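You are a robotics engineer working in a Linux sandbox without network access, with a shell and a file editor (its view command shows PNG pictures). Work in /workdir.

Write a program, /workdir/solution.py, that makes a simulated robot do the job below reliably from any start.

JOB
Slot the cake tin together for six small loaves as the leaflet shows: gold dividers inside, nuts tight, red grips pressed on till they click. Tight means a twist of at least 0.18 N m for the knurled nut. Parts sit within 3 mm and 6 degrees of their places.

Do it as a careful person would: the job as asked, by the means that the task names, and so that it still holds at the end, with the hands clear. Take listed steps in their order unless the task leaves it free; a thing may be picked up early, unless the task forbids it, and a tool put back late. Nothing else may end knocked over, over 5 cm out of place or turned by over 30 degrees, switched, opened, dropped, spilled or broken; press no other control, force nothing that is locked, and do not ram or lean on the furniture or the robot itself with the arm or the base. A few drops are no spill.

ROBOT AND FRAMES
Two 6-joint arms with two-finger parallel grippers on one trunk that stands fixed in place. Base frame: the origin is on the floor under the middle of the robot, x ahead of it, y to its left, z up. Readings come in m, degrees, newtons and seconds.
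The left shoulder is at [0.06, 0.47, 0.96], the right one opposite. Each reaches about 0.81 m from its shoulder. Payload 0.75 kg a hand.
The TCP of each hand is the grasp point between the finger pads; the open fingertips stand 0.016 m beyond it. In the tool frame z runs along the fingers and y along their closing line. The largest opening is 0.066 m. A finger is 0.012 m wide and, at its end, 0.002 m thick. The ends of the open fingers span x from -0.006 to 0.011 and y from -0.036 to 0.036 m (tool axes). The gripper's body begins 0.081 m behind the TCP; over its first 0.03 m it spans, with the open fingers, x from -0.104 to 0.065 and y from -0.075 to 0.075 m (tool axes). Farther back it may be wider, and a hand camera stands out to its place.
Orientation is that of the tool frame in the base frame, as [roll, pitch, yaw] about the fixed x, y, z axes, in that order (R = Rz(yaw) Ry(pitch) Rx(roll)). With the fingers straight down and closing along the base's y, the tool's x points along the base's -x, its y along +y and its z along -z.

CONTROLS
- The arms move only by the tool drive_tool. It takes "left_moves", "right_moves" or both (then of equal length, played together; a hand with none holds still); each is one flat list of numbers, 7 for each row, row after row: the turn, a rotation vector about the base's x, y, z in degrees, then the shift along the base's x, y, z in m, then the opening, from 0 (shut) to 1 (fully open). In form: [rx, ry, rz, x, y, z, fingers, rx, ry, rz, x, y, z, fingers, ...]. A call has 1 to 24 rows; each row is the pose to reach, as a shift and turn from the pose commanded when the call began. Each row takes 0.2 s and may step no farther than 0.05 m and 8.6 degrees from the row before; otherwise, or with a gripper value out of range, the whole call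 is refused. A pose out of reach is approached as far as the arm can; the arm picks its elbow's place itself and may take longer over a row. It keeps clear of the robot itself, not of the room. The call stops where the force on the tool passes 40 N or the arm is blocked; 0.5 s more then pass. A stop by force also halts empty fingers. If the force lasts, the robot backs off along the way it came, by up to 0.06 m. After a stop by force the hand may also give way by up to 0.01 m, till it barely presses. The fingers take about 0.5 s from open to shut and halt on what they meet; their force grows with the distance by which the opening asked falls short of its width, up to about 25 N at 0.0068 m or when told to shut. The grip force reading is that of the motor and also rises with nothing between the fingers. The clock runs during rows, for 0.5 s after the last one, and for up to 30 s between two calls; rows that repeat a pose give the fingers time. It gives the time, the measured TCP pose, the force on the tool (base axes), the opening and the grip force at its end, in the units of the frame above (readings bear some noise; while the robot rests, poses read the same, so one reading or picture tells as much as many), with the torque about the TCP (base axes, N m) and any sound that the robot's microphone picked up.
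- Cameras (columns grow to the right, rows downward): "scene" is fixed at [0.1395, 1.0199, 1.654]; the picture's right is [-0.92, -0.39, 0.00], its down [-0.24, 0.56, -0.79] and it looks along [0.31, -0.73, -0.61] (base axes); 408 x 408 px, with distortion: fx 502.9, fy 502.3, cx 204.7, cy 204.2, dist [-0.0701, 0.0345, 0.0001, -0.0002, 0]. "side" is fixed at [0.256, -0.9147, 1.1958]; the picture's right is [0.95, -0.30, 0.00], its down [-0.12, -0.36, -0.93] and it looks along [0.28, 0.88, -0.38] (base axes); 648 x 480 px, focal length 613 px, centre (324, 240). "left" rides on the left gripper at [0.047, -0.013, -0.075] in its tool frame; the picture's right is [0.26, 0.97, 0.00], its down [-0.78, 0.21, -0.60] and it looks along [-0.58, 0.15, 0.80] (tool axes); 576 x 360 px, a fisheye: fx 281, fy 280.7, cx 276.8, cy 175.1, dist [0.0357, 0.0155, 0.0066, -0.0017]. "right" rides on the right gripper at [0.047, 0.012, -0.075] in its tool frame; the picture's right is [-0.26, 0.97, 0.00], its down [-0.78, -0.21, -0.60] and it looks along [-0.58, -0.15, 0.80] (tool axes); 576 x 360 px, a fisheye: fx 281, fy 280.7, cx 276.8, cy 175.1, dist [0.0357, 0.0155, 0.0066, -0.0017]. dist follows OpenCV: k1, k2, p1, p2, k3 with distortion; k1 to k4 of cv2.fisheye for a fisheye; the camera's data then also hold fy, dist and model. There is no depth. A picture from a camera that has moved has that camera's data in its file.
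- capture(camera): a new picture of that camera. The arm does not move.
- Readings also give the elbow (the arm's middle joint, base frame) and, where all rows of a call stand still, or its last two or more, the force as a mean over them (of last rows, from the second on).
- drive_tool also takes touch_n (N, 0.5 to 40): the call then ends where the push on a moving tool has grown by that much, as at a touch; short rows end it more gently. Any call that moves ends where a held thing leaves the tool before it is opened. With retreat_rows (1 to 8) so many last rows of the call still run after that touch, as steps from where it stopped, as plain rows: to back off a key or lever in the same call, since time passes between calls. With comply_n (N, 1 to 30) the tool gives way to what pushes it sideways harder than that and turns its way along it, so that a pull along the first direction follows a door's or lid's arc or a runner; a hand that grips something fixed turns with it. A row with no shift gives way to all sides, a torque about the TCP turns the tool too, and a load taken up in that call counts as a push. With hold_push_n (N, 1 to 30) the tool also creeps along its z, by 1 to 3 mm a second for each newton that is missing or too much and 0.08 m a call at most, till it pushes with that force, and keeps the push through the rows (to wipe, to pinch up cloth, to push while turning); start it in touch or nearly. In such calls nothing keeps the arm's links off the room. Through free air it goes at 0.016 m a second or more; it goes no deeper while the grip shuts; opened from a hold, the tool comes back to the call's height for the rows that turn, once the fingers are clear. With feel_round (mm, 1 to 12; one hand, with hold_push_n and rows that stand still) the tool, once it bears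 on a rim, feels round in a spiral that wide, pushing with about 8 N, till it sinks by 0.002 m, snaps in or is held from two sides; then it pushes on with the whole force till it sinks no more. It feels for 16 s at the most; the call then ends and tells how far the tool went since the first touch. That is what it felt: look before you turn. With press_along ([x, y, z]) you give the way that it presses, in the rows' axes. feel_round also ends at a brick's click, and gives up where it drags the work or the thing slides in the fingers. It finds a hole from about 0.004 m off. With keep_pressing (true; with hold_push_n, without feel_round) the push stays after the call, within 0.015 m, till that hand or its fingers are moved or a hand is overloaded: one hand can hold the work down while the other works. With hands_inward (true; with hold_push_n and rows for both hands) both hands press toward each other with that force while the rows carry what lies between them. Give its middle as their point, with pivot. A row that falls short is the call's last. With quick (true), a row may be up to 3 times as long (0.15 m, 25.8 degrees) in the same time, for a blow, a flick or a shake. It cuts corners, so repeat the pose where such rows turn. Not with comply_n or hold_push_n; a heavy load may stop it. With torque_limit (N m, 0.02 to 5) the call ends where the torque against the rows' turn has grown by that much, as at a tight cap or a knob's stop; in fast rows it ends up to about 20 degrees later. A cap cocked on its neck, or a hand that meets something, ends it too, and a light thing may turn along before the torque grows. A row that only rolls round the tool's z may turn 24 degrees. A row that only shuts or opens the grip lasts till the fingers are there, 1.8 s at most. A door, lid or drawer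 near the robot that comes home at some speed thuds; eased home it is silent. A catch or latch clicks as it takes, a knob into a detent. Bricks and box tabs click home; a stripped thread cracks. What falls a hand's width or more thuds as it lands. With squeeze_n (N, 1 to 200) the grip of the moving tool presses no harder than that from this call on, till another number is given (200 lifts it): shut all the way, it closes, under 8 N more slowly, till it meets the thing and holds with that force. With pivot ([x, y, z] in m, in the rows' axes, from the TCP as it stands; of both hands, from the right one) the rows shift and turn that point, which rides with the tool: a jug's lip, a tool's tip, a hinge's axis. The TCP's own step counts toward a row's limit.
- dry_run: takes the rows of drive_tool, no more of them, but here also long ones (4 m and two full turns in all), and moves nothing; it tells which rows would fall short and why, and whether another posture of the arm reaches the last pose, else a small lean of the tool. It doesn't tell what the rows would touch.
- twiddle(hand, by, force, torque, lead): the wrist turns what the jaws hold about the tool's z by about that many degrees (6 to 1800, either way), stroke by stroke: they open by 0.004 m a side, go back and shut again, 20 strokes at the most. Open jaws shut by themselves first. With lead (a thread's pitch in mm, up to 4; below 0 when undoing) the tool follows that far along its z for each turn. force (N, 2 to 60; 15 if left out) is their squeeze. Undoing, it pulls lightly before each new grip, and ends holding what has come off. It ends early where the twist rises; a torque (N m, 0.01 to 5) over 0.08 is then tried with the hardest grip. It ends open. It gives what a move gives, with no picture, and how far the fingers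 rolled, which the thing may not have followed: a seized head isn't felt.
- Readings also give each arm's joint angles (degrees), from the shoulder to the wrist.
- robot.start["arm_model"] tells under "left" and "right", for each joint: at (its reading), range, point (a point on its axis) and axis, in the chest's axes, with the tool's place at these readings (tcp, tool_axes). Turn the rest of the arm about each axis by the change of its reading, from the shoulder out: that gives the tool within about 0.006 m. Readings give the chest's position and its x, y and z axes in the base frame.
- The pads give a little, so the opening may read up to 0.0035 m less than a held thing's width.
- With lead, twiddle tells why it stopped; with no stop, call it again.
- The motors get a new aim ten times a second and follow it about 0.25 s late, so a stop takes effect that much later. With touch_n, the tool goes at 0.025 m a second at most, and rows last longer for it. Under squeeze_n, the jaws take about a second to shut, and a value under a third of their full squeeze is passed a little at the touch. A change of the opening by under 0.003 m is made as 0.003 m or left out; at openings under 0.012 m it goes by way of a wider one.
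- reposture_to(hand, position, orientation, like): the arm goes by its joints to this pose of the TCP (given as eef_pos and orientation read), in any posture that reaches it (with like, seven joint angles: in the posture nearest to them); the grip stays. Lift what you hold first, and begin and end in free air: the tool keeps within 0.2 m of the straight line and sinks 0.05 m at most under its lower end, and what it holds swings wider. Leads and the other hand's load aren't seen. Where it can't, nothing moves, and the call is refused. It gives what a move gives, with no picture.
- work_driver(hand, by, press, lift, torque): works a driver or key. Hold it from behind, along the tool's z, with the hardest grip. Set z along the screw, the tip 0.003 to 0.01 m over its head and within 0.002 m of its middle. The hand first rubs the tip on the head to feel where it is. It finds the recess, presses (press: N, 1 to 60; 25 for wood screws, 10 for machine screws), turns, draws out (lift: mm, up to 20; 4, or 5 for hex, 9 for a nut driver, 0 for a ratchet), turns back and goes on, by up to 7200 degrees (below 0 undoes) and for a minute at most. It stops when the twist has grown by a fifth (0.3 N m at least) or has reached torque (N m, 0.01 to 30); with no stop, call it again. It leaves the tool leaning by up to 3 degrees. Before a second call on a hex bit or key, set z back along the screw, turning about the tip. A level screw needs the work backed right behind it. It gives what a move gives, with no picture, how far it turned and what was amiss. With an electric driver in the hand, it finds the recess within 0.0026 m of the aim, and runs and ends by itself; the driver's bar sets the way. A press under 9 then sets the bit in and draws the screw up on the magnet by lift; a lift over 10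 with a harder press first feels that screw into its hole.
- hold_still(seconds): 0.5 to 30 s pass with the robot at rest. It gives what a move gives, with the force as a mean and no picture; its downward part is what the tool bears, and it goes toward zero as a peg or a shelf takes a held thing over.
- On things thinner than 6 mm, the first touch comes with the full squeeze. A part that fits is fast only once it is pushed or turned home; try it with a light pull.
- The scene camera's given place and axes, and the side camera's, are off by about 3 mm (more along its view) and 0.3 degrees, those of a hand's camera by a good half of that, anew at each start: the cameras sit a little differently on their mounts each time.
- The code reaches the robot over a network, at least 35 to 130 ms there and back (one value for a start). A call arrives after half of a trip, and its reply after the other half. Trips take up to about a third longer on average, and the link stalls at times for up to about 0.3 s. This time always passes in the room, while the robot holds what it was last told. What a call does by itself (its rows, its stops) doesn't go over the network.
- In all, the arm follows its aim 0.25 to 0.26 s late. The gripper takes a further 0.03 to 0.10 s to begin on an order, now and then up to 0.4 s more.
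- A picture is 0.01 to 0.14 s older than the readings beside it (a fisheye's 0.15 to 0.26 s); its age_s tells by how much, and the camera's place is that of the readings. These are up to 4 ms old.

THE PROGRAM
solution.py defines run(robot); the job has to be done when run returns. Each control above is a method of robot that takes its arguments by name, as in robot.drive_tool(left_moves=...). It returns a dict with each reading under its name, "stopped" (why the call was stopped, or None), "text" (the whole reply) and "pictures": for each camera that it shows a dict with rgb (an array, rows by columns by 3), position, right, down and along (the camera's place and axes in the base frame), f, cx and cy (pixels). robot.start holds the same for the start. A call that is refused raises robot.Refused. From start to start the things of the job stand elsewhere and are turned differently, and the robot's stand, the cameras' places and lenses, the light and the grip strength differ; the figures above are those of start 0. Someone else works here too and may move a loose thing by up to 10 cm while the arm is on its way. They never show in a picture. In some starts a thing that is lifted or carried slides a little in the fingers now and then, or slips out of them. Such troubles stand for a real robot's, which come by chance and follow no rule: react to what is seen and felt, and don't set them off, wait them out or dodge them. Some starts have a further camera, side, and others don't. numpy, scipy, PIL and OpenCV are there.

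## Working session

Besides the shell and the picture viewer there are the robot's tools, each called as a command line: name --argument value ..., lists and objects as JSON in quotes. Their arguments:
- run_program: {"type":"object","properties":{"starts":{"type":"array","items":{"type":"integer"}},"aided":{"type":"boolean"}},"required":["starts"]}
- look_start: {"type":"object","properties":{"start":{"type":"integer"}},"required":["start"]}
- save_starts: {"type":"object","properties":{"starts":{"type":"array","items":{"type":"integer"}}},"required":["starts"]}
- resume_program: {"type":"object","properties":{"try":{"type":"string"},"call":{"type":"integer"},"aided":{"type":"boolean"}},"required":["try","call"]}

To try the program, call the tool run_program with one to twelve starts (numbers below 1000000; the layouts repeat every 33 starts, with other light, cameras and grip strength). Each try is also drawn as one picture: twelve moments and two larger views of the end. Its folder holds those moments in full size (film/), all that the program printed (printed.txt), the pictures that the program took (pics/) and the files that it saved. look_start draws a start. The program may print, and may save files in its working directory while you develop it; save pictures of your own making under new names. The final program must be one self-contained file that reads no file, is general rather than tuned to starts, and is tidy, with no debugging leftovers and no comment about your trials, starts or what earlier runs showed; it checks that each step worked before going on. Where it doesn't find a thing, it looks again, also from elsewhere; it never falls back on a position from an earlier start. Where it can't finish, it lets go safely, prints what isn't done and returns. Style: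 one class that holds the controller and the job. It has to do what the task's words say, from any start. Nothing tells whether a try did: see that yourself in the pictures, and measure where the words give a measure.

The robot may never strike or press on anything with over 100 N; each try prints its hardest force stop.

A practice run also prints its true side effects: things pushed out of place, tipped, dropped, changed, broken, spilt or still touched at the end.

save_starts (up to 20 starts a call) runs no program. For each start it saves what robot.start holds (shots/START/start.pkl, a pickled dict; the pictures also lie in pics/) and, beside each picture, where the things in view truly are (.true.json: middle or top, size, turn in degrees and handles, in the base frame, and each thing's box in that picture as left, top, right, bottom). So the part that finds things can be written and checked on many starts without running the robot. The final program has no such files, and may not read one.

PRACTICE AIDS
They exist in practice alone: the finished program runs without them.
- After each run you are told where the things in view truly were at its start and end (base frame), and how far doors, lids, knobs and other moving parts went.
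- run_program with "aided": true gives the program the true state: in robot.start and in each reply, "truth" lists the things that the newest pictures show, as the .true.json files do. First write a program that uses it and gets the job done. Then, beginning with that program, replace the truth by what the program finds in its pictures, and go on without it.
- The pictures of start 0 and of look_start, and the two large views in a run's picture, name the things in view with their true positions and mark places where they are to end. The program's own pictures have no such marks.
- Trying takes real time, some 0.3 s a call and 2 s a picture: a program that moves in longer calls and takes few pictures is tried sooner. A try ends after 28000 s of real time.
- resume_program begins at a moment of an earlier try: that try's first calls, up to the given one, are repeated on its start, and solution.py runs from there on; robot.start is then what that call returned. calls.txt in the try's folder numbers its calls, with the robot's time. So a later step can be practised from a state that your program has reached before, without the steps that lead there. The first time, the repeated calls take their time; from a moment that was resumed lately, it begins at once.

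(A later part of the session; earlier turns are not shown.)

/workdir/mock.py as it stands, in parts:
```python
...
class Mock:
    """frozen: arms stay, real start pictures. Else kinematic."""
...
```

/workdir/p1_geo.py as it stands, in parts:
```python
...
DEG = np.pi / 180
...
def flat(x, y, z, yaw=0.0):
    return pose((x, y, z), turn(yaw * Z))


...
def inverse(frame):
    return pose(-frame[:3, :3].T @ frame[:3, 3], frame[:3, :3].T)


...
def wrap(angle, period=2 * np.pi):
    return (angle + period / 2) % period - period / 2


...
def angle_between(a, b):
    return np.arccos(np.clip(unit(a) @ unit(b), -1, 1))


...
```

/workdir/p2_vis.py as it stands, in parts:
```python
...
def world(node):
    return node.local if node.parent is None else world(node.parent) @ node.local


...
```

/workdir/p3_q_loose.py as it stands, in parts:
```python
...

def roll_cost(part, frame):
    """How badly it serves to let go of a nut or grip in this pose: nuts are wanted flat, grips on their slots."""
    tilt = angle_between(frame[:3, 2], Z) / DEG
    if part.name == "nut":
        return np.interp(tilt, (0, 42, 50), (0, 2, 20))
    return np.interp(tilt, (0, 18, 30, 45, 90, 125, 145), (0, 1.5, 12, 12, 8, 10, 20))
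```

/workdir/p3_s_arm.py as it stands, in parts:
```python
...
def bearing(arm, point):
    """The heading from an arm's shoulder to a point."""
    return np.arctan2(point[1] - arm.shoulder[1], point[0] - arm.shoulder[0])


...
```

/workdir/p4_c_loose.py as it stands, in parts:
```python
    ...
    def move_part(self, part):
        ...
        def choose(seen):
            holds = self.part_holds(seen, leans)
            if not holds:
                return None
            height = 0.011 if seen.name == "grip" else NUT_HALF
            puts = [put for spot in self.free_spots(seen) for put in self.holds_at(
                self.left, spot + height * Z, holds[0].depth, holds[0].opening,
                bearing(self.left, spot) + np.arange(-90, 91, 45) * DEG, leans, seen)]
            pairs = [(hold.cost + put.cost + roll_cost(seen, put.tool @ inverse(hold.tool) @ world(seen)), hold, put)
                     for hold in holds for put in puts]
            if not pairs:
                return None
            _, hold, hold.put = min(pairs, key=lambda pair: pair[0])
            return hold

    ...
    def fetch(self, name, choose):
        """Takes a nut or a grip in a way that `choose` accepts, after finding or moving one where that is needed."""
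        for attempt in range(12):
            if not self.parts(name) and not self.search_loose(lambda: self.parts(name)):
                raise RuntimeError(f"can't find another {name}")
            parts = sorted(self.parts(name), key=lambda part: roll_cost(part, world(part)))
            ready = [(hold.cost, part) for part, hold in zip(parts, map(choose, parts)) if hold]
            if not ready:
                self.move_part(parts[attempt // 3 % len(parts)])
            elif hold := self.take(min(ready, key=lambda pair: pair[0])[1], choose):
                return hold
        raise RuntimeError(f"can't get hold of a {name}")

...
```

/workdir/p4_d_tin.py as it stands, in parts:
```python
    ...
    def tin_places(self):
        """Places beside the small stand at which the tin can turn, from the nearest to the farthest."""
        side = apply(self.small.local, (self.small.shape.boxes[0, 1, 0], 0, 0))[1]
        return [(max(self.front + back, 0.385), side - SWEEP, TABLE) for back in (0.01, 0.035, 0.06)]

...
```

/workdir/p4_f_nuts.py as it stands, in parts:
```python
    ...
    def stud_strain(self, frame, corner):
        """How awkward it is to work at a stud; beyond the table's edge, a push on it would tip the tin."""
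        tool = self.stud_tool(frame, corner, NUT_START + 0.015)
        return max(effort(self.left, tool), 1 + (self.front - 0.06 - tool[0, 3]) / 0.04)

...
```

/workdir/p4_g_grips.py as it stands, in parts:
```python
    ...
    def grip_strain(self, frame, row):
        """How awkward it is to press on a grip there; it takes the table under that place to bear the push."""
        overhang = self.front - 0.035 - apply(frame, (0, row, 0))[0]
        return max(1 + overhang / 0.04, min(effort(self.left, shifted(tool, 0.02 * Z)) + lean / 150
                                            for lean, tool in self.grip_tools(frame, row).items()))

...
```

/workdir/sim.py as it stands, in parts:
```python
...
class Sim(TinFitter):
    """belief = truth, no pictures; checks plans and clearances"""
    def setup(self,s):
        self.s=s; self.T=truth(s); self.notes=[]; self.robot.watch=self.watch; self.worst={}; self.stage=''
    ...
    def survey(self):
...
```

```bash
cd /workdir && cat p4_f_nuts.py p4_g_grips.py p4_h_job.py s5.py s2.py sim.py
```

```text
    # ---- nuts

    def stud_tool(self, frame, corner, height=NUT_SEAT):
        """The upright tool pose that holds a nut at a height on a stud."""
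        place = apply(frame, corner.place + (height + NUT_HOLD) * Z)
        return pose(place, hand_axes(bearing(self.left, place)))

    def stud_strain(self, frame, corner):
        """How awkward it is to work at a stud; beyond the table's edge, a push on it would tip the tin."""
        tool = self.stud_tool(frame, corner, NUT_START + 0.015)
        return max(effort(self.left, tool), 1 + (self.front - 0.06 - tool[0, 3]) / 0.04)

    def choose_nut_hold(self, nut):
        holds = self.part_holds(nut, (0,)) if nut.flat else []
        for hold in holds:
            hold.tool = pose(world(nut)[:3, 3] + NUT_HOLD * Z - MM * hold.tool[:3, 0], hold.tool)
        return min(holds, key=lambda hold: hold.cost, default=None)

    def steady(self, tools):
        """Has the right hand hold the tin by a corner, well clear of these poses of the left hand."""
        arm = self.right
        for _ in range(3):
            start, choices = self.plate.local, []
            for track in self.corner_tracks(arm, [start, start]):
                gap = min(hands_gap(shifted(track.tools[0], rise * Z), tools).min() for rise in (0, 0.06))
                if gap > 0.012:
                    choices.append((track.cost - 4 * apart(track.tools[0], tools[0])[0] + 0.01 / gap, track))
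            if not choices:
                break
            if self.pinch_corners([(arm, min(choices, key=lambda choice: choice[0])[1])]):
                return
        raise RuntimeError("can't hold the tin still")

    def upright(self, place, angle, ahead=0.0):
        """The left arm's joint readings with the tool upright, its last joint at an angle and a place so far along its x."""
        arm = self.left
        for shift in (ahead, 0):
            joints = np.r_[joints_for(arm, pose(place, hand_axes(bearing(arm, place))))[:5], angle]
            place = place - shift * true_pose(arm, joints, arm.errors)[:3, 0]
        return joints

    def roll(self, joints, fast, **options):
        """Turns the left hand's last joint, which shakes the other joints' play out. Fast rows may do nothing but roll."""
        arm = self.left
        last = self.aim_for(arm, joints, 0)
        count = int(abs(last - arm.aim)[5] / ((23 if fast else 7) * DEG)) + 2
        aims = np.linspace(np.r_[last[:5], arm.aim[5]], last, count) if fast else np.linspace(arm.aim, last, count)[1:]
        reply = self.send({arm.side: [*aims, last]}, True, **options)
        arm.slack[:5] = 0
        return reply

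    def set_nut(self, corner):
        """Sets the held nut on a stud. True if it has sunk on to the thread."""
        arm, nut = self.left, self.left.held
        for height in (0.014, *[0.007] * 8):
            self.see_held(arm)
            miss = apply(self.plate.local, corner.place + NUT_START * Z) - world(nut)[:3, 3]
            tool = shifted(arm.hand.local, miss)
            tool = pose(tool[:3, 3], turn(np.cross(tool[:3, 2], -Z)) @ tool[:3, :3])
            self.go([(arm, shifted(tool, height * Z))], 0.7 * MM, 0.012)
            if height < 0.01 and abs(self.lower(arm, shifted(tool, -3 * MM * Z), 6 * MM) - 3 * MM) < 2.2 * MM:
                return True
        return False

    def regrip(self, nut, squeeze, ahead, above):
        """Lets go of a nut on its stud, turns the hand back, and takes the nut so far along and below the TCP."""
        arm = self.left

        def goal():
            return true_pose(arm, self.upright(world(nut)[:3, 3] + above * Z, -STROKE, ahead), arm.errors)

        if arm.opening == 0:
            place = apply(arm.hand.local, arm.ahead * X)
            self.loosen(self.plate, planar(0.5, 0.2) * length((place - world(nut)[:3, 3])[:2]) / MM)
            self.fingers(NUT_OPENING, arm)
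            self.roll(self.upright(np.r_[place[:2], goal()[2, 3]], -STROKE, ahead), True)
            self.learn_lag(arm)
        for _ in range(3):
            self.loosen(self.plate, planar(1, 0.4))
            self.loosen(nut, spread((0, 0, 0.5), 0))
            self.confirm(self.plate, arm)
            miss = np.abs(goal() - arm.hand.local)[:3, 3]
            if miss.max() > 7 * MM:
                arm.opening = NUT_OPENING
                self.rise(max(0, 0.03 + (goal() - arm.hand.local)[2, 3]), arm)
                self.fly([(arm, shifted(goal(), 0.03 * Z))])
                self.confirm(self.plate, arm)
                self.close_on([(arm, goal())], 2 * NUT_RADIUS, squeeze)
            else:
                if np.any(miss > MM * np.array([1.5, 1.5, 2])):
                    self.go([(arm, goal())], 1.2 * MM, rounds=3)
                self.fingers(0, arm, squeeze=squeeze)
            if abs(arm.gap - 0.025) < 4 * MM:
                arm.ahead = ahead
                return
            self.let_go(NUT_OPENING, arm)
            self.loosen(self.plate, planar(4, 2))
        raise RuntimeError("can't get hold of a nut on its stud")

    def screw(self, nut, angle, fast=False, **options):
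        """Turns the nut in the left hand about its stud, till the last joint is at an angle."""
        arm, before = self.left, self.left.joints[5]
        reply = self.roll(self.upright(arm.axis, angle, arm.ahead * (not fast)), fast, **options)
        height = nut.local[2, 3] - (arm.joints[5] - before) / (2 * np.pi) * PITCH
        nut.local = pose((*nut.local[:2, 3], max(NUT_SEAT, height)))
        return reply

    def tighten(self, nut):
        """One slow stroke with the hardest grip, in small steps once the nut bites. Returns the twist that it has borne."""
        arm, last, most, free = self.left, 0, 0, False
        self.regrip(nut, 200, 2.2 * MM, NUT_HOLD)
        arm.axis = apply(arm.hand.local, arm.ahead * X)
        while most < TIGHT_TWIST and last > most - 0.08 and arm.aim[5] < STROKE - 3 * DEG:
            step = 84 if free else np.interp(last, (0.1, 0.2), (6.5, 2.5))
            reply = self.screw(nut, min(STROKE, (arm.aim - arm.bias)[5] + step * DEG), **{"torque_limit": 0.07} if free else {})
            twist = 0 if reply["stopped"] else reply["left_wrist_torque"][2] - WRIST_FRICTION
            last, most, free = twist, max(most, min(last + 0.02, twist)), twist < 0.06 and not reply["stopped"]
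            if arm.gap < 0.021 or length((apply(arm.hand.local, arm.ahead * X) - arm.axis)[:2]) > 5 * MM:
                break
        return most

    def screw_down(self, nut):
        """Runs the nut down and tightens it. True once it sits on the walls and has borne the twist."""
        arm, twists = self.left, []
        if arm.opening == 0:
            self.fingers(0, arm, squeeze=LIGHT_SQUEEZE)
            arm.axis, arm.ahead = arm.hand.local[:3, 3], 0
            self.screw(nut, STROKE, True, torque_limit=0.17)
        for _ in range(16):
            if nut.local[2, 3] > NUT_SEAT + 2 * MM:
                self.regrip(nut, LIGHT_SQUEEZE, 0.7 * MM, NUT_HOLD + MM)
                arm.axis = world(nut)[:3, 3] + (NUT_HOLD + MM) * Z
                self.screw(nut, STROKE, True, torque_limit=0.17)
            else:
                twists.append(self.tighten(nut))
                if max(twists) > TIGHT_TWIST or sum(twist > 0.85 * TIGHT_TWIST for twist in twists) > 2:
                    return True
        return False

    def fit_nut_on(self, corner):
        arm = self.left
        if corner.nut is None:
            self.fetch("nut", self.choose_nut_hold)
        tool = self.stud_tool(self.plate.local, corner, NUT_START)
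        self.fly([(arm, shifted(tool @ flat(0, 0, 0, -100 * DEG), 0.03 * Z))], CARRY_HEIGHT)
        self.steady(np.array([tool @ flat(0, 0, 0, angle * DEG) for angle in range(0, 360, 30)]))
        if corner.nut is None:
            if not self.set_nut(corner):
                raise RuntimeError("a nut doesn't go on to its stud")
            corner.nut, arm.held = arm.held, None
            self.install(corner.nut, pose(corner.place + NUT_START * Z), spread((0.2, 0.2, 0.7), 0))
        corner.tight = self.screw_down(corner.nut)
        self.relax(*self.arms)
        self.let_go(NUT_OPENING, *self.arms, height=0.06)
        self.loosen(self.plate, planar(2, 1))
        self.confirm(self.plate, *self.arms)

    # ---- grips

    def grip_tools(self, frame, row):
        """Tool poses, by their lean, that hold a grip in its place on a side wall."""
        seat = frame @ grip_seat(row)
        heading = yaw_of(facing(seat, bearing(self.left, seat[:3, 3])))
        return {lean: pinch(seat[:3, 3], hand_axes(heading, lean * DEG), 5 * MM) for lean in range(0, 41, 8)}

    def grip_strain(self, frame, row):
        """How awkward it is to press on a grip there; it takes the table under that place to bear the push."""
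        overhang = self.front - 0.035 - apply(frame, (0, row, 0))[0]
        return max(1 + overhang / 0.04, min(effort(self.left, shifted(tool, 0.02 * Z)) + lean / 150
                                            for lean, tool in self.grip_tools(frame, row).items()))

    def choose_grip_hold(self, grip, row):
        if not grip.flat or world(grip)[2, 2] < 0.9:
            return None
        strains = {lean: effort(self.left, shifted(tool, 0.02 * Z))
                   for lean, tool in self.grip_tools(self.plate.local, row).items()}
        holds = self.part_holds(grip, [lean for lean in strains if strains[lean] <= 1], by_ends=False)
        return min(holds, key=lambda hold: hold.cost + 2 * strains[hold.lean] ** 2, default=None)

    def press(self, arm):
        """Pushes straight down, harder and harder, till there is a click or the push is as firm as it may be."""
        clicked = False
        for force in range(4, 61, 4):
            lead = SOFTNESS * (-force * jacobian(arm, arm.joints)[2])
            aim = self.aim_for(arm, arm.joints, np.clip(lead / (0.2 * DEG), -1, 1)) + lead
            reply = self.send({arm.side: [aim] * 2}, True)
            self.report("press %d" % force, reply)
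            clicked = "click" in reply["text"].lower()
            if clicked or reply["stopped"] or reply[arm.side + "_ft_force"][2] > 34:
                break
        self.relax(arm)
        return clicked

    def fit_grip_on(self, row):
        arm = self.left
        hold = self.fetch("grip", lambda grip: self.choose_grip_hold(grip, row))
        grip = arm.held
        heading = yaw_of(self.grip_tools(self.plate.local, row)[0] @ inverse(arm.hand.local) @ world(grip))
        seat = inverse(self.plate.local) @ facing(self.plate.local @ grip_seat(row), heading)
        tool = self.tool_for(arm, seat)
        self.bring_over(arm, tool, apply(self.plate.local, seat[:3, 3]), 0.04)
        for height in (0.026, 0.018):
            self.see_held(arm, self.right)
            tool = self.tool_for(arm, seat)
            self.go([(arm, shifted(tool, height * Z))], 0.8 * MM, 0.012)
        self.lower(arm, tool, 6 * MM)
        clicked = self.press(arm)
        self.install(grip, seat, spread((2, 0.5, 3), (2, 2, 1)))
        self.let_go(hold.opening, arm, height=0.06)
        self.seat_error(grip, seat, *self.arms)
        return clicked

    # ---- the steps of the leaflet

    def prepare(self):
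        self.survey()
        work = self.work_pose()
        self.make_room(work)
        self.turn_tin(work)

    def long_walls(self):
        self.park(self.right)
        silver = [wall for wall in self.small.walls[::-1] if not wall.gold]
        gold = next(wall for wall in self.small.walls if wall.gold)
        slide = self.stand_slide(self.plate.local)
        if slide.any():
            self.slide_stand(self.left, self.small, self.small.walls[0], slide)
        for wall, row in zip(silver, self.far_first(LONG_ROWS[::2], False, self.plate.local)):
            self.place_wall(self.left, wall, row)
        back = (self.small.home - self.small.local)[:3, 3]
        if length(back) > 0.042:
            self.slide_stand(self.left, self.small, gold, back - 0.034 * unit(back))
        self.place_wall(self.left, gold, LONG_ROWS[1])

    def cross_walls(self):
        self.park(self.left)
        for golden, rows in ((False, CROSS_ROWS[::3]), (True, CROSS_ROWS[1:3])):
            walls = [wall for wall in self.large.walls[::-1] if wall.gold == golden]
            for wall, row in zip(walls, self.far_first(rows, True, self.plate.local)):
                self.place_wall(self.right, wall, row)

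    def nuts(self):
        while bare := [corner for corner in self.corners if not corner.tight]:
            self.fit_nut_on(self.present(bare, self.stud_strain))

    def grips(self):
        rows = list(LONG_ROWS[::2])
        while rows:
            row = self.present(rows, self.grip_strain)
            self.fit_grip_on(row)
            rows.remove(row)
VERBOSE=True; KEEP=False
def script(j,index):
    j.grips(); j.park(*j.arms); print(j.nut_angles(), j.grid())
VERBOSE=True; KEEP=False
def script(j,index):
    for k,step in enumerate((j.prepare,j.long_walls,j.cross_walls)):
        if k>=index: step(); j.checkpoint(k+1)
    j.park(*j.arms)
exec(open('/workdir/mock.py').read())
_d=open('/workdir/dev.py').read(); exec(_d[_d.index('def scene_from_truth'):_d.index('def start')])
find_mount=lambda shot,gap,given:given
class Sim(TinFitter):
    """belief = truth, no pictures; checks plans and clearances"""
    def setup(self,s):
        self.s=s; self.T=truth(s); self.notes=[]; self.robot.watch=self.watch; self.worst={}; self.stage=''
    def say(self,t): self.notes.append(t)
    def survey(self):
        plate,small,large,walls=scene_from_truth(self.T)
        self.plate.local,self.small.local,self.large.local=plate.local,small.local,large.local
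        self.bodies=[self.small,*self.small.walls,self.large,*self.large.walls,self.plate]
        for w,g in zip(self.small.walls+self.large.walls,(0,1,0,1,0,1,0)): w.gold=bool(g)
        self.small.home,self.large.home=small.local,large.local
        src=open('/workdir/p4_b_survey.py').read(); src=src[src.index('        self.front ='):src.index('    def tell_pegs')]
        import textwrap; exec(textwrap.dedent(src),globals(),dict(self=self)) if 0 else exec('def f(self):\n'+src+'\nf(self)',dict(globals(),self=self))
        for t in self.T:
            if 'nut' in t['name'] or 'grip' in t['name']:
                nut='nut' in t['name']; c=np.array(t['centre']); tilt=t['tilt']*DEG; out,h=self.board_edge(c)
                if nut: A=turn(h*Z)@turn(tilt*Y)
                else: A=turn(t['yaw']*DEG*Z)@turn(tilt*X)
                p=make_node(pose(c,A),None,NUT if nut else GRIP,'nut' if nut else 'grip'); p.flat=t['tilt']%90<3 or t['tilt']%90>87; p.range=0.2
                if out<0: hang(p,self.small)
                self.loose.append(p)
    def look(self,*a): return None
    def take_weight(self,arms): pass
    def report(self,*a): pass
    def set_nut(self,c): TinFitter.set_nut(self,c); self.say('nut%.1f'%effort(self.left,self.stud_tool(self.plate.local,c))); return True
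    def screw_down(self,c):
        try: TinFitter.screw_down(self,c)
        except RuntimeError: pass
        return True
    def press(self,arm): tool=arm.hand.local; self.say('press(%.0f,%.1f)'%(angle_between(tool[:3,2],-Z)/DEG,effort(arm,tool))); return True
    def views(self,*a,**k): return []
    def confirm(self,*a): return True
    def see_held(self,*a): return True
    def search_loose(self,wanted,most=None): return wanted()
    def look_again(self,part):
        if part.parent is self.small and getattr(part,'dropped',0):
            F=world(part); tilt=angle_between(F[:3,2],Z)/DEG
            if part.name=='nut': F=flat(*F[:2,3],TABLE+BOARD_THICK+NUT_HALF)
            else:
                q=0 if tilt<33 else 2 if tilt>147 else np.sign(F[2,1])
                F=flat(*F[:2,3],TABLE+BOARD_THICK+GRIP_HALF[2-int(q%2)],yaw_of(F))@pose(axes=turn(q*np.pi/2*X))
                self.say('roll%.0f'%tilt)
            part.local=inverse(self.small.local)@F; part.flat=True; part.dropped=0
        return part
    def set_down(self,arm,*a): arm.held.dropped=1; self.say('move_'+arm.held.name); return TinFitter.set_down(self,arm,*a)
    def close_on(self,goals,width,squeeze=200):
        TinFitter.close_on(self,goals,width,squeeze)
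        for a,g in goals:
            d=apart(a.hand.local,g)
            if d[0]>2*MM: self.say('MISS%.0f'%(d[0]/MM))
        return True
    def wall_hold(self,*a):
        h=TinFitter.wall_hold(self,*a); self.last=h; return h
    def lift_wall(self,arm,wall,seat):
        TinFitter.lift_wall(self,arm,wall,seat); h=self.last
        self.say('%s(%.0f,%.0f,%.1f)'%(arm.side[0],apply(h.tool,PAD)[0]/MM,angle_between(h.tool[:3,2],-Z)/DEG,h.strain))
    def slide_stand(self,arm,stand,wall,shift): self.say('slide_%s%.0f'%(stand.name[0],length(shift)/MM)); TinFitter.slide_stand(self,arm,stand,wall,shift)
    def plan_turn(self,frames):
        p=TinFitter.plan_turn(self,frames); self.say('turn%d/%d'%(len(p[0].tools),len(frames))+''.join('n' for t in p if t.width>0.02)); return p
    def watch(self,h,tool,q,gap):
        arm=self.left if h=='left' else self.right; o=self.other(arm); ot=forward(o,self.robot.q[o.side])[0]
        def low(k,v):
            if v<self.worst.get(k,(1,))[0]: self.worst[k]=(v,'/'.join([f.name for f in traceback.extract_stack() if f.name not in ('<module>','trial','watch','low','drive_tool','send','drive')][-3:])+' '+h[0]+str(tool[:3,3].round(2))+str(ot[:3,3].round(2) if k!='body' else ''))
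        low('hands',hands_gap(tool,ot)+0.004)
        P=self.obstacles(); n=len(self.backdrop); low('body',room(tool,gap,P[:-n],TABLE)[1]); low('easel',room(tool,gap,P[-n:],0)[1])
        if arm.held is not None and arm.held.name=='wall':
            P=apply(tool@inverse(arm.hand.local)@world(arm.held),arm.held.shape.points); low('wall-hand',min(room(ot,OPEN,P,0)))
def trial(s,steps):
    r=Mock(s,False); j=Sim(r); j.setup(s); t=time.time()
    try:
        for j.stage in steps: getattr(j,j.stage)()
    except RuntimeError as e: j.say('FAIL %s: %s'%(j.stage,e))
    print(s,'cpu%.0f t%.0f n%d'%(time.time()-t,r.clock,r.n),' '.join(j.notes),{k:'%.0f@%s'%(v[0]/MM,v[1]) for k,v in j.worst.items() if v[0]<0.004},flush=True)
    return j
if __name__=='__main__':
    for s in map(int,sys.argv[2:]): trial(s,sys.argv[1].split(','))
```

```bash
cd /workdir && python - <<'E'
import re
s=open('p4_c_loose.py').read()
s=s.replace("""            pairs = [(hold.cost + put.cost + roll_cost(seen, put.tool @ inverse(hold.tool) @ world(seen)), hold, put)
                     for hold in holds for put in puts]""","""            pairs = [(hold.cost + put.cost + roll_cost(self.left, seen, put.tool @ inverse(hold.tool) @ world(seen)),
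                      hold, put) for hold in holds for put in puts]""")
s=s.replace("key=lambda part: roll_cost(part, world(part)))","key=lambda part: roll_cost(self.left, part, world(part)))")
open('p4_c_loose.py','w').write(s)
s=open('p3_q_loose.py').read()
i=s.index("def roll_cost")
s=s[:i]+'''def roll_cost(arm, part, frame):
    """How badly it serves to let go of a nut or grip in this pose: nuts are wanted flat, grips on their slots.

    A grip that comes to lie on its side is easiest to roll on with its slot facing away from the arm.
    """
    tilt = angle_between(frame[:3, 2], Z) / DEG
    if part.name == "nut":
        return np.interp(tilt, (0, 42, 50), (0, 2, 20))
    inwards = abs(wrap(np.arctan2(-frame[1, 2], -frame[0, 2]) - bearing(arm, frame[:3, 3])))
    return np.interp(tilt, (0, 18, 30, 45, 90, 125, 145), (0, 1.5, 12, 12, 8, 10, 22)) + 1.5 * inwards * (tilt > 30)
'''
open('p3_q_loose.py','w').write(s)
E
cat mock.py; sed -n '/def scene_from_truth/,/def start/p' dev.py; time python sim.py prepare,long_walls,cross_walls,nuts,grips 13
```

```text
import pickle,sys,glob,traceback
exec(''.join(open(f).read() for f in sorted(glob.glob('/workdir/p[1-4]_*.py'))))
from truthutil import truth
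np.set_printoptions(precision=3,suppress=True,linewidth=200)
time=Record(sleep=lambda s:0,time=__import__('time').time)
class Mock:
    """frozen: arms stay, real start pictures. Else kinematic."""
    def __init__(self,s,frozen):
        self.start=pickle.load(open(f'/workdir/shots/{s}/start.pkl','rb')); self.frozen=frozen; self.clock=0; self.n=0; self.watch=None
        self.geo={h:arm_geometry(self.start,h) for h in('left','right')}; self.cmd={}; self.q={}; self.gap={h:0.066 for h in self.geo}
        for h,a in self.geo.items():
            self.q[h]=backward(a,pose(self.start[h+'_eef_pos'],rpy_axes(self.start[h+'_orientation']))); self.cmd[h]=forward(a,self.q[h]-lag_model(a,self.q[h])[0])[0]
    def capture(self,camera): self.n+=1; return dict(pictures={camera:self.start['pictures'][camera]})
    def drive_tool(self,**k):
        self.n+=1; r=dict(stopped=None,text='',sounds=[]); M={h:np.reshape(k.get(h+'_moves',[]),(-1,7)) for h in self.geo}; rows=max(map(len,M.values())); assert 0<rows<=24; S=dict(self.cmd)
        for i in range(rows):
          for h,a in self.geo.items():
            if len(M[h]):
                row=M[h][i]; s=S[h]; last=self.cmd[h]
                p=pose(s[:3,3]+row[3:6],turn(row[:3]*DEG)@s[:3,:3]); d,t=apart(p,last); rv=turn_of(inverse(last)@p)
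                assert d<=0.05 and (t<=8.6*DEG or (t<=24*DEG and length(rv[:2])<1*DEG)) or self.frozen,(d,t/DEG); assert 0<=row[6]<=1
                self.cmd[h]=p; self.gap[h]=row[6]*OPEN
                if not self.frozen:
                    q=backward(a,p); sag,play=lag_model(a,q); self.q[h]=np.clip(self.q[h],q+sag-play,q+sag+play)
                    if self.watch: self.watch(h,forward(a,self.q[h])[0],self.q[h],self.gap[h])
        for h,a in self.geo.items():
            T=forward(a,self.q[h])[0]
            r[h+'_eef_pos']=T[:3,3]; r[h+'_orientation']=Rotation.from_matrix(T[:3,:3]).as_euler('xyz',degrees=True); r[h+'_finger_gap']=0.066 if self.frozen else self.gap[h]
            r[h+'_ft_force']=r[h+'_wrist_torque']=np.zeros(3)
        self.clock+=0.2*rows+0.6; r['clock']=self.clock
        return r
def scene_from_truth(T):
    g=lambda n:[t for t in T if t['name']==n]
    p=g('tin floor plate')[0]; plate=make_node(flat(*p['centre'][:2],TABLE,p['yaw']*DEG),shape=PLATE,name='plate')
    m=g('middle divider')[0]; F=flat(*m['centre'][:2],TABLE,m['yaw']*DEG)@flat(0,-0.075,0)
    small=make_node(F,shape=SMALL_STAND,name='small')
    cw=g('cross divider')+g('end wall'); c=np.mean([t['centre'] for t in cw],0)
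    large=make_node(flat(c[0],c[1],TABLE,cw[0]['yaw']*DEG),shape=LARGE_STAND,name='large')
    walls=[make_node(flat(0,y,BOARD_THICK),small,LONG_WALL) for y in SMALL_ROWS]+[make_node(flat(0,y,BOARD_THICK),large,CROSS_WALL) for y in LARGE_ROWS]
    return plate,small,large,walls
def start(s): return pickle.load(open(f'/workdir/shots/{s}/start.pkl','rb'))
13 cpu9 t483 n354 move_grip roll96 slide_l40 turn14/14 slide_s100 l(-14,40,1.0) l(-14,40,1.0) slide_s66 l(-44,40,1.1) r(-18,0,0.1) r(-18,0,0.0) r(-18,0,0.0) r(-18,0,0.0) turn7/7 nut0.8 turn12/17n turn7/7 turn4/4 turn4/4 turn4/4 FAIL nuts: can't turn the tin to where the hand reaches {}
real	0m9.373s
user	0m9.099s
sys	0m0.163s
```

```bash
cd /workdir && cat p2_vis.py
```

```text
# ----------------------------------------------------------------- cameras

def camera_pose(shot):
    u, _, v = np.linalg.svd(np.column_stack([shot["right"], shot["down"], shot["along"]]))
    return pose(shot["position"], u @ v)


def project(shot, points):
    """Pixels of points given in the camera's frame; those out of its cone land far outside."""
    x, y, z = np.moveaxis(points, -1, 0)
    k = shot.get("dist", np.zeros(5))
    radius = np.hypot(x, y) + 1e-12
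    angle = np.arctan2(radius, z)
    if shot.get("model") == "fisheye":
        a2 = angle ** 2
        scale = angle * (1 + a2 * (k[0] + a2 * (k[1] + a2 * (k[2] + a2 * k[3])))) / radius
        u, v, wide = x * scale, y * scale, angle > 1.1
    else:
        x, y = x / np.maximum(z, 1e-3), y / np.maximum(z, 1e-3)
        r2 = x * x + y * y
        scale = 1 + r2 * (k[0] + r2 * (k[1] + r2 * k[4]))
        u = x * scale + 2 * k[2] * x * y + k[3] * (r2 + 2 * x * x)
        v = y * scale + k[2] * (r2 + 2 * y * y) + 2 * k[3] * x * y
        wide = angle > 0.95
    pixels = np.stack([shot["f"] * u + shot["cx"], shot.get("fy", shot["f"]) * v + shot["cy"]], -1)
    return np.where(wide[..., None], -1e3, pixels - PIXEL_CENTRE)


def rays(shot, pixels):
    """Unit directions, in the camera's frame, through the given pixels."""
    pixels = np.asarray(pixels, float).reshape(-1, 1, 2) + PIXEL_CENTRE
    matrix = np.array([[shot["f"], 0, shot["cx"]], [0, shot.get("fy", shot["f"]), shot["cy"]], [0, 0, 1]])
    undo = cv2.fisheye.undistortPoints if shot.get("model") == "fisheye" else cv2.undistortPoints
    plain = undo(pixels, matrix, np.asarray(shot.get("dist", np.zeros(5)), float)).reshape(-1, 2)
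    return unit(np.c_[plain, np.ones(len(plain))])


PIXEL_CENTRE = 0.5


def pick_up(image, pixels, outside=0):
    """Interpolated values of an image at an array (rows, columns, 2) of pixels."""
    pixels = pixels.astype(np.float32)
    return cv2.remap(image, pixels[..., 0], pixels[..., 1], cv2.INTER_LINEAR,
                     borderMode=cv2.BORDER_CONSTANT, borderValue=(outside,) * 4)


def in_picture(shot, pixels, border=3):
    rows, columns = shot["rgb"].shape[:2]
    return np.all((pixels > border) & (pixels < (columns - 1 - border, rows - 1 - border)), -1)


def make_view(shot, node, blocked=None, solids=()):
    """A picture made ready for fitting. `node` is its camera; the mask `blocked` and the solids hide the scene."""
    rgb = shot["rgb"].astype(np.float32)
    fisheye = shot.get("model") == "fisheye"
    smooth = cv2.GaussianBlur(rgb, (0, 0), 1.0 if fisheye else 0.7)
    level = cv2.GaussianBlur(rgb.mean(2), (0, 0), 5)[..., None] + 25
    mix = np.array([[0.58, 0.58, 0.58], [1.4, 0, -1.4], [-1.0, 2.0, -1.0]], np.float32)
    colours = smooth @ mix.T
    slopes = [cv2.Sobel(colours, cv2.CV_32F, dx, 1 - dx, ksize=3, scale=1 / 8) for dx in (1, 0)]
    if blocked is None:
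        blocked = np.zeros(rgb.shape[:2], np.uint8)
    return Record(shot=shot, node=node, smooth=smooth, slopes=slopes, level=level[..., 0],
                  free=(blocked == 0).astype(np.float32), blur=1.6 if fisheye else 1.0, solids=list(solids), red=None)


# ------------------------------------------------------- shapes and frames

def make_node(frame, parent=None, shape=None, name=""):
    return Record(local=frame.copy(), parent=parent, shape=shape, name=name)


def hang(node, parent):
    """Gives a node another parent, leaving it where it is."""
    frame, node.parent = world(node), parent
    node.local = frame if parent is None else inverse(world(parent)) @ frame


def without(nodes, *unwanted):
    return [node for node in nodes if not any(node is other for other in unwanted)]


def solids_of(bodies):
    return [(world(body), body.shape.boxes) for body in bodies]


def world(node):
    return node.local if node.parent is None else world(node.parent) @ node.local


def hangs_on(node, other):
    return node is not None and (node is other or hangs_on(node.parent, other))


def make_shape(lines, boxes=(), rods=()):
    """Lines are rows of: point, tangent, half thickness, outward normal, trust, warmth, half strip.

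    A line is the rim of a sheet: its near edge always shows, its far edge when the rim faces the camera.
    A line with a strip is a slot, of which both sides show.
    Warmth tells whether the outside is more wood-coloured (1) or less (-1) than the inside.
    Rods are upright cylinders (x, y, bottom, top, radius, trust); boxes (low, high) only hide.
    """
    lines, boxes = np.vstack(lines), np.array(boxes, float).reshape(-1, 2, 3)
    points = [lines[:, :3]] + [box_corners(*box) for box in boxes]
    points += [apply(pose((x, y, top)), np.c_[circle(radius, 6), np.zeros(6)]) for x, y, _, top, radius, _ in rods]
    return Record(lines=lines, boxes=boxes, rods=list(rods), points=np.vstack(points))


def line(a, b, half, normal=(0, 0, 0), trust=1.0, warmth=0, strip=(0, 0, 0), spacing=4 * MM):
    a, b = np.array(a, float), np.array(b, float)
    count = max(1, int(round(length(b - a) / spacing)))
    points = a + np.outer((np.arange(count) + 0.5) / count, b - a)
    return np.c_[points, np.tile(np.r_[unit(b - a), half, normal, trust, warmth, strip], (count, 1))]


def ring(centre, radius, half, count, trust=1.0):
    angles = np.arange(count) * 2 * np.pi / count
    out = np.c_[np.cos(angles), np.sin(angles), np.zeros(count)]
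    return np.c_[centre + radius * out, np.cross(Z, out), np.tile(half * Z, (count, 1)), out,
                 np.tile([trust, 0, 0, 0, 0], (count, 1))]


def sheet_rim(low, high, thin, sides=None, **options):
    """The four rims of a box that is thin along one axis."""
    low, high = np.array(low, float), np.array(high, float)
    middle, half = (low + high) / 2, np.diag(high - low) / 2
    across = [axis for axis in range(3) if axis != thin]
    lines = []
    for out, along in (across, across[::-1]):
        for sign in (-1, 1):
            if sides is None or (out, sign) in sides:
                centre = middle + sign * half[out]
                reach = half[along] - unit(half[along]) * MM
                lines.append(line(centre - reach, centre + reach, half[thin], sign * unit(half[out]), **options))
    return lines


def box_edges(low, high, **options):
    """The twelve edges of a box, each as a rim of no thickness."""
    low, high = np.array(low, float), np.array(high, float)
    lines = []
    for along in range(3):
        a, b = [axis for axis in range(3) if axis != along]
        for at_a in (low[a], high[a]):
            for at_b in (low[b], high[b]):
                start, end = low.copy(), high.copy()
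                start[[a, b]] = end[[a, b]] = at_a, at_b
                lines.append(line(start, end, np.zeros(3), **options))
    return lines


def hidden(eye, points, solids, slack=1.2 * MM):
    """Which points are hidden from the eye by the boxes of the solids, given as (pose, boxes)."""
    result = np.zeros(len(points), bool)
    reach = 1 - slack / length(points - eye)[:, None]
    for frame, boxes in solids:
        if len(boxes) and len(points):
            start = (eye - frame[:3, 3]) @ frame[:3, :3]
            way = (points - eye) @ frame[:3, :3]
            times = (boxes - start) / np.where(np.abs(way) < 1e-9, 1e-9, way)[:, None, None]
            enter, leave = times.min(2).max(2), times.max(2).min(2)
            result |= ((enter < leave) & (enter < reach) & (leave > 0)).any(1)
    return result


def outline(shape, eye):
    """The edges of a shape as seen from the eye: pairs of points, tangents, outward ways, trust, warmth."""
    lines = shape.lines
    point, tangent, half, normal, strip = (lines[:, i:i + 3] for i in (0, 3, 6, 9, 14))
    sight = eye - point
    near = half * np.sign(np.sum(half * sight, 1))[:, None]
    both = np.sum(normal * sight, 1) > 0
    first, second = point + near + strip, point + np.where(both[:, None], -near, near) - strip
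    parts = [np.c_[first, second, tangent, normal, lines[:, 12:14]]]
    for x, y, bottom, top, radius, trust in shape.rods:
        side = radius * unit(np.cross(Z, eye - (x, y, 0)))
        axis = line((x, y, bottom), (x, y, top), np.zeros(3), trust=trust)
        parts.append(np.c_[axis[:, :3] + side, axis[:, :3] - side, axis[:, 3:6], axis[:, 9:14]])
    return np.vstack(parts)


# ------------------------------------------------------------ edge fitting

def edge_samples(view, bodies, solids):
    """The visible edge points of the bodies in a view."""
    camera = world(view.node)
    rows = []
    for index, body in enumerate(bodies):
        frame = world(body)
        edges = outline(body.shape, apply(inverse(frame), camera[:3, 3]))
        rows.append(np.c_[apply(frame, edges[:, :3]), apply(frame, edges[:, 3:6]), edges[:, 6:9] @ frame[:3, :3].T,
                          edges[:, 9:12] @ frame[:3, :3].T, edges[:, 12:], np.full(len(edges), index)])
    rows = np.vstack(rows)
    back = inverse(camera)

    def pixels(points):
        return project(view.shot, apply(back, points))

    # Edges that lie well apart in the picture are measured one by one.
    apart = length(pixels(rows[:, :3]) - pixels(rows[:, 3:6])) > 5 * view.blur
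    far = rows[apart]
    far[:, :3] = far[:, 3:6]
    rows[apart, 3:6] = rows[apart, :3]
    rows = np.vstack([rows, far])
    rows = rows[in_picture(view.shot, pixels(rows[:, :3])) & in_picture(view.shot, pixels(rows[:, 3:6]))]
    first, second = hidden(camera[:3, 3], np.vstack([rows[:, :3], rows[:, 3:6]]), solids + view.solids).reshape(2, -1)
    rows[second, 3:6] = rows[second, :3]
    rows[first, :3] = rows[first, 3:6]
    rows = rows[~(first & second)]
    point = (rows[:, :3] + rows[:, 3:6]) / 2
    at = pixels(point)
    slope = np.stack([pixels(point + 1e-5 * axis) - at for axis in np.eye(3)], -1) / 1e-5
    run = np.einsum("nij,nj->ni", slope, rows[:, 6:9])
    normal = unit(run)[:, ::-1] * (1, -1)
    pull = np.einsum("ni,nij->nj", normal, slope)
    # Points that crowd together in the picture tell no more than one of them.
    trust = rows[:, 12] * np.minimum(1, length(run) * 4 * MM / (3 * view.blur))
    return Record(point=point, at=at, normal=normal, pull=pull, trust=trust, body=rows[:, 14].astype(int),
                  width=np.abs(np.sum(pull * (rows[:, :3] - rows[:, 3:6]), 1)),
                  warmth=rows[:, 13] * np.sign(np.sum(pull * rows[:, 9:12], 1)))


def edge_profiles(view, samples, shifts):
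    """How much the picture looks like each sample's edge at each shift along its normal (0 to 1), and how sharply."""
    normal, width = samples.normal[:, None], samples.width[:, None]
    along = normal[..., ::-1] * (1, -1)
    centre = samples.at[:, None] + normal * shifts[:, None]
    across, beside = [], []
    for side in (-0.5, 0.5):
        spots = centre + side * width[..., None] * normal
        dx, dy = (sum(pick_up(slope, spots + k * view.blur * along) for k in (-1, 0, 1)) / 3 for slope in view.slopes)
        across.append(dx * normal[..., :1] + dy * normal[..., 1:])
        beside.append(dx * along[..., :1] + dy * along[..., 1:])
    overlap = np.exp(-(width / (2 * view.blur)) ** 2)

    def energy(pair):
        return (np.sum((pair[0] + pair[1]) ** 2, -1) / (2 + 2 * overlap)
                + np.sum((pair[0] - pair[1]) ** 2, -1) / (2.15 - 2 * overlap))

    sharp = energy(across)
    faint = (0.035 / view.blur * pick_up(view.level, centre, 255)) ** 2
    score = sharp / (sharp + faint + 6 * energy(beside))
    warmer = samples.warmth[:, None] * (across[0] + across[1])[..., 1]
    score *= np.where(warmer < 0, 0.3, 1)
    return score, sharp, pick_up(view.free, centre) > 0.99


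def measure(views, bodies, solids, free, scale, reach):
    """Edge profiles of all views, with the way in which each moves with the free nodes."""
    shifts = np.arange(-reach, reach + 0.1, 0.5 if reach < 12 else 1.0)
    parts = []
    for index, view in enumerate(views):
        samples = edge_samples(view, bodies, solids)
        if not len(samples.at):
            continue
        blocks = []
        for node in free:
            frame = world(node)
            sign = np.array([hangs_on(body, node) for body in bodies], float) - hangs_on(view.node, node)
            pull = samples.pull @ frame[:3, :3] * sign[samples.body][:, None]
            blocks += [pull, np.cross(apply(inverse(frame), samples.point), pull)]
        parts.append((np.hstack(blocks) @ scale, *edge_profiles(view, samples, shifts), samples.trust, samples.body,
                      np.full(len(samples.at), index), samples.at, samples.normal))
    if not parts:
        return None
    moves, score, sharp, free_spot, trust, body, view, at, normal = map(np.concatenate, zip(*parts))
    left, middle, right = sharp[:, :-2], sharp[:, 1:-1], sharp[:, 2:]
    peak = np.pad((middle >= left) & (middle > right), ((0, 0), (1, 1))) & free_spot
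    fine = np.pad(0.5 * (left - right) / np.minimum(left - 2 * middle + right, -1e-9), ((0, 0), (1, 1)))
    # A peak counts for less beside a much stronger one.
    rival = maximum_filter1d(sharp, 2 * int(2.5 / (shifts[1] - shifts[0])) + 1, axis=1)
    strength = np.where(peak, score * np.sqrt(sharp / (rival + 1e-9)), 0)
    best = np.argsort(-strength, 1)[:, :4 + int(reach) // 3]
    where = np.take_along_axis(shifts + np.clip(fine, -1, 1) * (shifts[1] - shifts[0]), best, 1)
    return Record(moves=moves, shifts=shifts, strength=strength, open=free_spot, trust=trust, body=body, view=view,
                  at=at, normal=normal, where=where, how=np.take_along_axis(strength, best, 1))


def match(seen, step, tolerance):
    """For each sample the best edge near where the step puts it: its offset from there and its quality."""
    offset = seen.where - (seen.moves @ step)[:, None]
    quality = seen.how * np.exp(-0.5 * (offset / tolerance) ** 2)
    best = quality.argmax(1)[:, None]
    return np.take_along_axis(offset, best, 1)[:, 0], np.take_along_axis(quality, best, 1)[:, 0]


def settle(seen, state, step, tolerances):
    """Robust least squares on the measured profiles. Returns the step, its merit and its information."""
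    for tolerance in tolerances:
        offset, quality = match(seen, step, tolerance)
        weighted = seen.moves.T * (seen.trust * quality / max(tolerance, EDGE_NOISE) ** 2)
        information = weighted @ seen.moves + np.eye(len(state))
        step = step + np.linalg.solve(information, weighted @ offset - state - step)
    merit = seen.trust @ match(seen, step, 1.0)[1] - 0.8 * np.sum((state + step) ** 2)
    return step, merit, information


def search(seen, state, count):
    """Promising steps among many drawn from the prior, along the ways that show in the pictures."""
    sizes, ways = np.linalg.eigh(seen.moves.T @ seen.moves / len(seen.moves))
    ways = ways[:, sizes >= min(0.2, sizes[-1])].T
    draws = np.random.default_rng(0).standard_normal((count, len(ways))) * np.linspace(0.3, 1.4, count)[:, None]
    draws = draws @ ways - state
    size = seen.shifts[1] - seen.shifts[0]
    span = max(3, len(seen.shifts) // 12) | 1
    table = uniform_filter1d(maximum_filter1d(seen.strength, span, axis=1), span, axis=1)
    table = np.where(seen.open, table - table.mean(1, keepdims=True), 0) * seen.trust[:, None]
    table = np.pad(table, ((0, 0), (1, 1))).astype(np.float32)
    rows = np.arange(0, len(table), 1 + len(table) // 500)
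    moved = (draws @ seen.moves[rows].T).astype(np.float32)
    index = np.clip((moved - seen.shifts[0]) / size + 1.5, 0, table.shape[1] - 1).astype(np.int32)
    merit = table[rows, index].sum(1) - 0.3 * np.sum((draws + state) ** 2, 1)
    found = []
    while len(found) < 10 and merit.max() > -np.inf:
        best = merit.argmax()
        found.append(draws[best])
        merit[np.sqrt(np.mean((moved - moved[best]) ** 2, 1)) < span * size * 0.5] = -np.inf
    return found, span * size


EDGE_NOISE = 1.0


def fit(views, bodies, nodes, scale, others=(), draws=2500, rounds=2):
    """Moves the nodes till the bodies' edges lie on those in the pictures; `others` only hide.

    `scale` holds the nodes' standard deviations in their own frames, or a square root of their covariance.
    Returns the share of edges found for each body, the move in units of `scale` and its information.
    """
    if np.ndim(scale) == 1:
        scale = np.diag(scale)[:, scale > 0]
    starts = [node.local.copy() for node in nodes]

    def look(state, reach):
        for node, start, step in zip(nodes, starts, (scale @ state).reshape(-1, 6)):
            node.local = start @ nudge(step)
        return measure(views, bodies, solids_of([*bodies, *others]), nodes, scale, reach)

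    state = np.zeros(scale.shape[1])
    seen = look(state, 5)
    if seen is not None and draws:
        reach = np.clip(3 * np.percentile(length(seen.moves), 75), 5, 45) // 1
        seen = look(state, reach) if reach > 5 else seen
        steps, width = search(seen, state, draws)
        tried = [settle(seen, state, step, np.geomspace(max(width, 2.0), 1.0, 6)) for step in [0 * state] + steps]
        tried.sort(key=lambda result: -result[1])
        rivals = [tried[0][0]]
        for step, merit, _ in tried[1:]:
            fresh = all(np.sqrt(np.mean((seen.moves @ (step - other)) ** 2)) > 1 for other in rivals)
            if fresh and merit > 0.75 * tried[0][1] and len(rivals) < 3:
                rivals.append(step)
    else:
        rivals = [state]
    results = []
    for state in rivals:
        for tolerances in [(2.5, 2, 1.5, 1.2, 1)] * (rounds - 1) + [(1.2, 1, 0.8, 0.8)]:
            seen = look(state, 5)
            if seen is None:
                break
            step, merit, information = settle(seen, state, 0 * state, tolerances)
            state = state + step
        else:
            results.append((merit, state, step, information, seen))
    if not results:
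        look(0 * state, 1)
        return Record(merit=0.0, count=np.zeros(len(bodies)), share=np.zeros(len(bodies)), total=0.0, strain=0.0,
                      state=0 * state, information=np.eye(len(state)), seen=None)
    merit, state, step, information, seen = max(results, key=lambda result: result[0])
    for node, start, change in zip(nodes, starts, (scale @ state).reshape(-1, 6)):
        node.local = start @ nudge(change)
    offset, quality = match(seen, step, 1.0)
    expected = seen.trust * seen.open[:, len(seen.shifts) // 2]
    count = np.bincount(seen.body, expected, len(bodies))
    found = np.bincount(seen.body, expected * quality, len(bodies))
    seen.offset, seen.quality = offset, quality
    return Record(merit=merit, count=count, share=found / (count + 1e-6), total=found.sum() / (count.sum() + 1e-6),
                  strain=length(state), state=state, information=information, seen=seen)
```

```bash
cd /workdir && cat > t13.py <<'E'
import sys; sys.argv=['x']
exec(open('/workdir/sim.py').read().split("if __name__")[0])
for s in range(33):
    r=Mock(s,False); j=Sim(r); j.setup(s); j.survey()
    out=[]
    for place in j.tin_places():
        A=np.arange(0,360,2)
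        st=np.array([j.stud_strain(flat(*place,a*DEG),j.corners[0]) for a in A])
        gr=np.array([j.grip_strain(flat(*place,a*DEG),0.09) for a in A[::2]])
        out.append('(%.3f,%.3f) stud %3d/%3d grip %3d/%3d'%(*place[:2],2*(st<=1).sum(),2*(st<=.6).sum(),4*(gr<=1).sum(),4*(gr<=.6).sum()))
    print(s,'front %.3f'%j.front,'sh',j.left.shoulder[:2],' | '.join(out[:2]))
E
python t13.py
```

```text
0 front 0.385 sh [0.06 0.47] (0.395,-0.082) stud  56/ 44 grip 112/ 84 | (0.420,-0.082) stud  60/ 46 grip 136/ 96
1 front 0.387 sh [0.06 0.47] (0.397,-0.036) stud  68/ 56 grip 136/100 | (0.422,-0.036) stud  74/ 62 grip 164/116
2 front 0.385 sh [0.06 0.47] (0.395,-0.032) stud  70/ 58 grip 136/100 | (0.420,-0.032) stud  74/ 62 grip 164/116
3 front 0.335 sh [0.06 0.47] (0.385,-0.032) stud  96/ 82 grip 220/156 | (0.385,-0.032) stud  96/ 82 grip 220/156
4 front 0.285 sh [0.06 0.47] (0.385,0.018) stud 186/176 grip 284/264 | (0.385,0.018) stud 186/176 grip 284/264
5 front 0.385 sh [0.06 0.47] (0.395,-0.032) stud  70/ 58 grip 136/100 | (0.420,-0.032) stud  74/ 62 grip 164/116
6 front 0.385 sh [0.06 0.47] (0.395,0.018) stud  84/ 72 grip 164/116 | (0.420,0.018) stud  88/ 76 grip 192/144
7 front 0.335 sh [0.06 0.47] (0.385,-0.082) stud  80/ 66 grip 192/124 | (0.385,-0.082) stud  80/ 66 grip 192/124
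8 front 0.435 sh [0.06 0.47] (0.445,-0.032) stud  54/ 42 grip 116/ 88 | (0.470,-0.032) stud  58/ 46 grip 144/ 96
9 front 0.335 sh [0.06 0.47] (0.385,-0.082) stud  80/ 66 grip 192/124 | (0.385,-0.082) stud  80/ 66 grip 192/124
10 front 0.385 sh [0.06 0.47] (0.395,0.018) stud  84/ 72 grip 164/116 | (0.420,0.018) stud  88/ 76 grip 192/144
11 front 0.335 sh [0.06 0.47] (0.385,0.018) stud 110/ 94 grip 248/188 | (0.385,0.018) stud 110/ 94 grip 248/188
12 front 0.335 sh [0.06 0.47] (0.385,-0.082) stud  80/ 66 grip 192/124 | (0.385,-0.082) stud  80/ 66 grip 192/124
13 front 0.435 sh [0.06 0.47] (0.445,-0.132) stud  14/  0 grip  52/  0 | (0.470,-0.132) stud   0/  0 grip  32/  0
14 front 0.285 sh [0.06 0.47] (0.385,-0.032) stud 154/144 grip 260/236 | (0.385,-0.032) stud 154/144 grip 260/236
15 front 0.388 sh [0.06 0.47] (0.398,-0.042) stud  66/ 54 grip 128/ 96 | (0.423,-0.042) stud  72/ 58 grip 160/112
16 front 0.385 sh [0.06 0.47] (0.395,0.018) stud  84/ 72 grip 164/116 | (0.420,0.018) stud  88/ 76 grip 192/144
17 front 0.335 sh [0.06 0.47] (0.385,-0.032) stud  96/ 82 grip 220/156 | (0.385,-0.032) stud  96/ 82 grip 220/156
18 front 0.273 sh [0.06 0.47] (0.385,-0.083) stud 116/108 grip 232/204 | (0.385,-0.083) stud 116/108 grip 232/204
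19 front 0.435 sh [0.06 0.47] (0.445,-0.032) stud  54/ 42 grip 116/ 88 | (0.470,-0.032) stud  58/ 46 grip 144/ 96
20 front 0.382 sh [0.06 0.47] (0.392,-0.040) stud  70/ 56 grip 132/100 | (0.417,-0.040) stud  74/ 62 grip 164/116
21 front 0.385 sh [0.06 0.47] (0.395,0.018) stud  84/ 72 grip 164/116 | (0.420,0.018) stud  88/ 76 grip 192/144
22 front 0.385 sh [0.06 0.47] (0.395,-0.132) stud  36/ 22 grip  80/ 36 | (0.420,-0.132) stud  38/ 22 grip  68/ 16
23 front 0.335 sh [0.06 0.47] (0.385,-0.081) stud  80/ 66 grip 192/128 | (0.385,-0.081) stud  80/ 66 grip 192/128
24 front 0.385 sh [0.06 0.47] (0.395,0.068) stud  98/ 84 grip 196/148 | (0.420,0.068) stud 104/ 88 grip 224/176
25 front 0.385 sh [0.06 0.47] (0.395,0.018) stud  84/ 72 grip 164/116 | (0.420,0.018) stud  88/ 76 grip 192/144
26 front 0.334 sh [0.06 0.47] (0.385,0.015) stud 108/ 94 grip 252/180 | (0.385,0.015) stud 108/ 94 grip 252/180
27 front 0.385 sh [0.06 0.47] (0.395,-0.082) stud  56/ 42 grip 112/ 84 | (0.420,-0.082) stud  60/ 46 grip 136/ 96
28 front 0.435 sh [0.06 0.47] (0.445,-0.032) stud  54/ 42 grip 116/ 88 | (0.470,-0.032) stud  58/ 46 grip 144/ 96
29 front 0.385 sh [0.06 0.47] (0.395,-0.032) stud  70/ 58 grip 136/100 | (0.420,-0.032) stud  74/ 62 grip 164/116
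30 front 0.285 sh [0.06 0.47] (0.385,-0.089) stud 112/104 grip 224/196 | (0.385,-0.089) stud 112/104 grip 224/196
31 front 0.285 sh [0.06 0.47] (0.385,-0.082) stud 118/108 grip 232/204 | (0.385,-0.082) stud 118/108 grip 232/204
32 front 0.335 sh [0.06 0.47] (0.385,-0.032) stud  96/ 82 grip 220/156 | (0.385,-0.032) stud  96/ 82 grip 220/156
```

```bash
cd /workdir && ls -la faults | head; ls runs | tr '\n' ' '; grep -l "left the tool" runs/*/printed.txt | head -20; ls runs/034_start0 | head -20; tail -3 runs/034_start0/calls.txt
```

```text
total 200
drwxr-xr-x 2 agent agent  4096 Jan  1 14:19 .
drwxr-xr-x 8 agent agent  4096 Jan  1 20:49 ..
-rw-r--r-- 1 agent agent 12843 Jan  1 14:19 faults0.pkl
-rw-r--r-- 1 agent agent 12843 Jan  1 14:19 faults12.pkl
-rw-r--r-- 1 agent agent 12843 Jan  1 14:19 faults13.pkl
-rw-r--r-- 1 agent agent 12843 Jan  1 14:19 faults16.pkl
-rw-r--r-- 1 agent agent 12843 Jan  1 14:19 faults19.pkl
-rw-r--r-- 1 agent agent 12843 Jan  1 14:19 faults22.pkl
-rw-r--r-- 1 agent agent 12843 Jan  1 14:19 faults3.pkl
003_start0 004_start0 005_start0 005_start1 005_start2 006_start0 007_start0 008_start0 009_start0 010_start0 011_start0 011_start12 011_start13 011_start16 011_start19 011_start22 011_start3 011_start31 011_start5 011_start7 011_start8 011_start9 012_start0 012_start13 012_start7 013_start7 014_start0 014_start13 014_start7 015_start0 016_start0 017_start0 018_start0 019_start0 020_start0 021_start0 022_start0 023_start0 024_start0 025_start0 026_start0 027_start0 028_start0 029_start0 030_start0 031_start0 032_start0 033_start0 034_start0 runs/008_start0/printed.txt
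runs/009_start0/printed.txt
runs/018_start0/printed.txt
runs/024_start0/printed.txt
runs/028_start0/printed.txt
runs/030_start0/printed.txt
runs/031_start0/printed.txt
runs/032_start0/printed.txt
calls.txt
ck_9999.pkl
film
film.png
pics
printed.txt
solution.py
1253 1736.2 s drive_tool
1254 1737.5 s drive_tool
1255 1737.8 s capture
```

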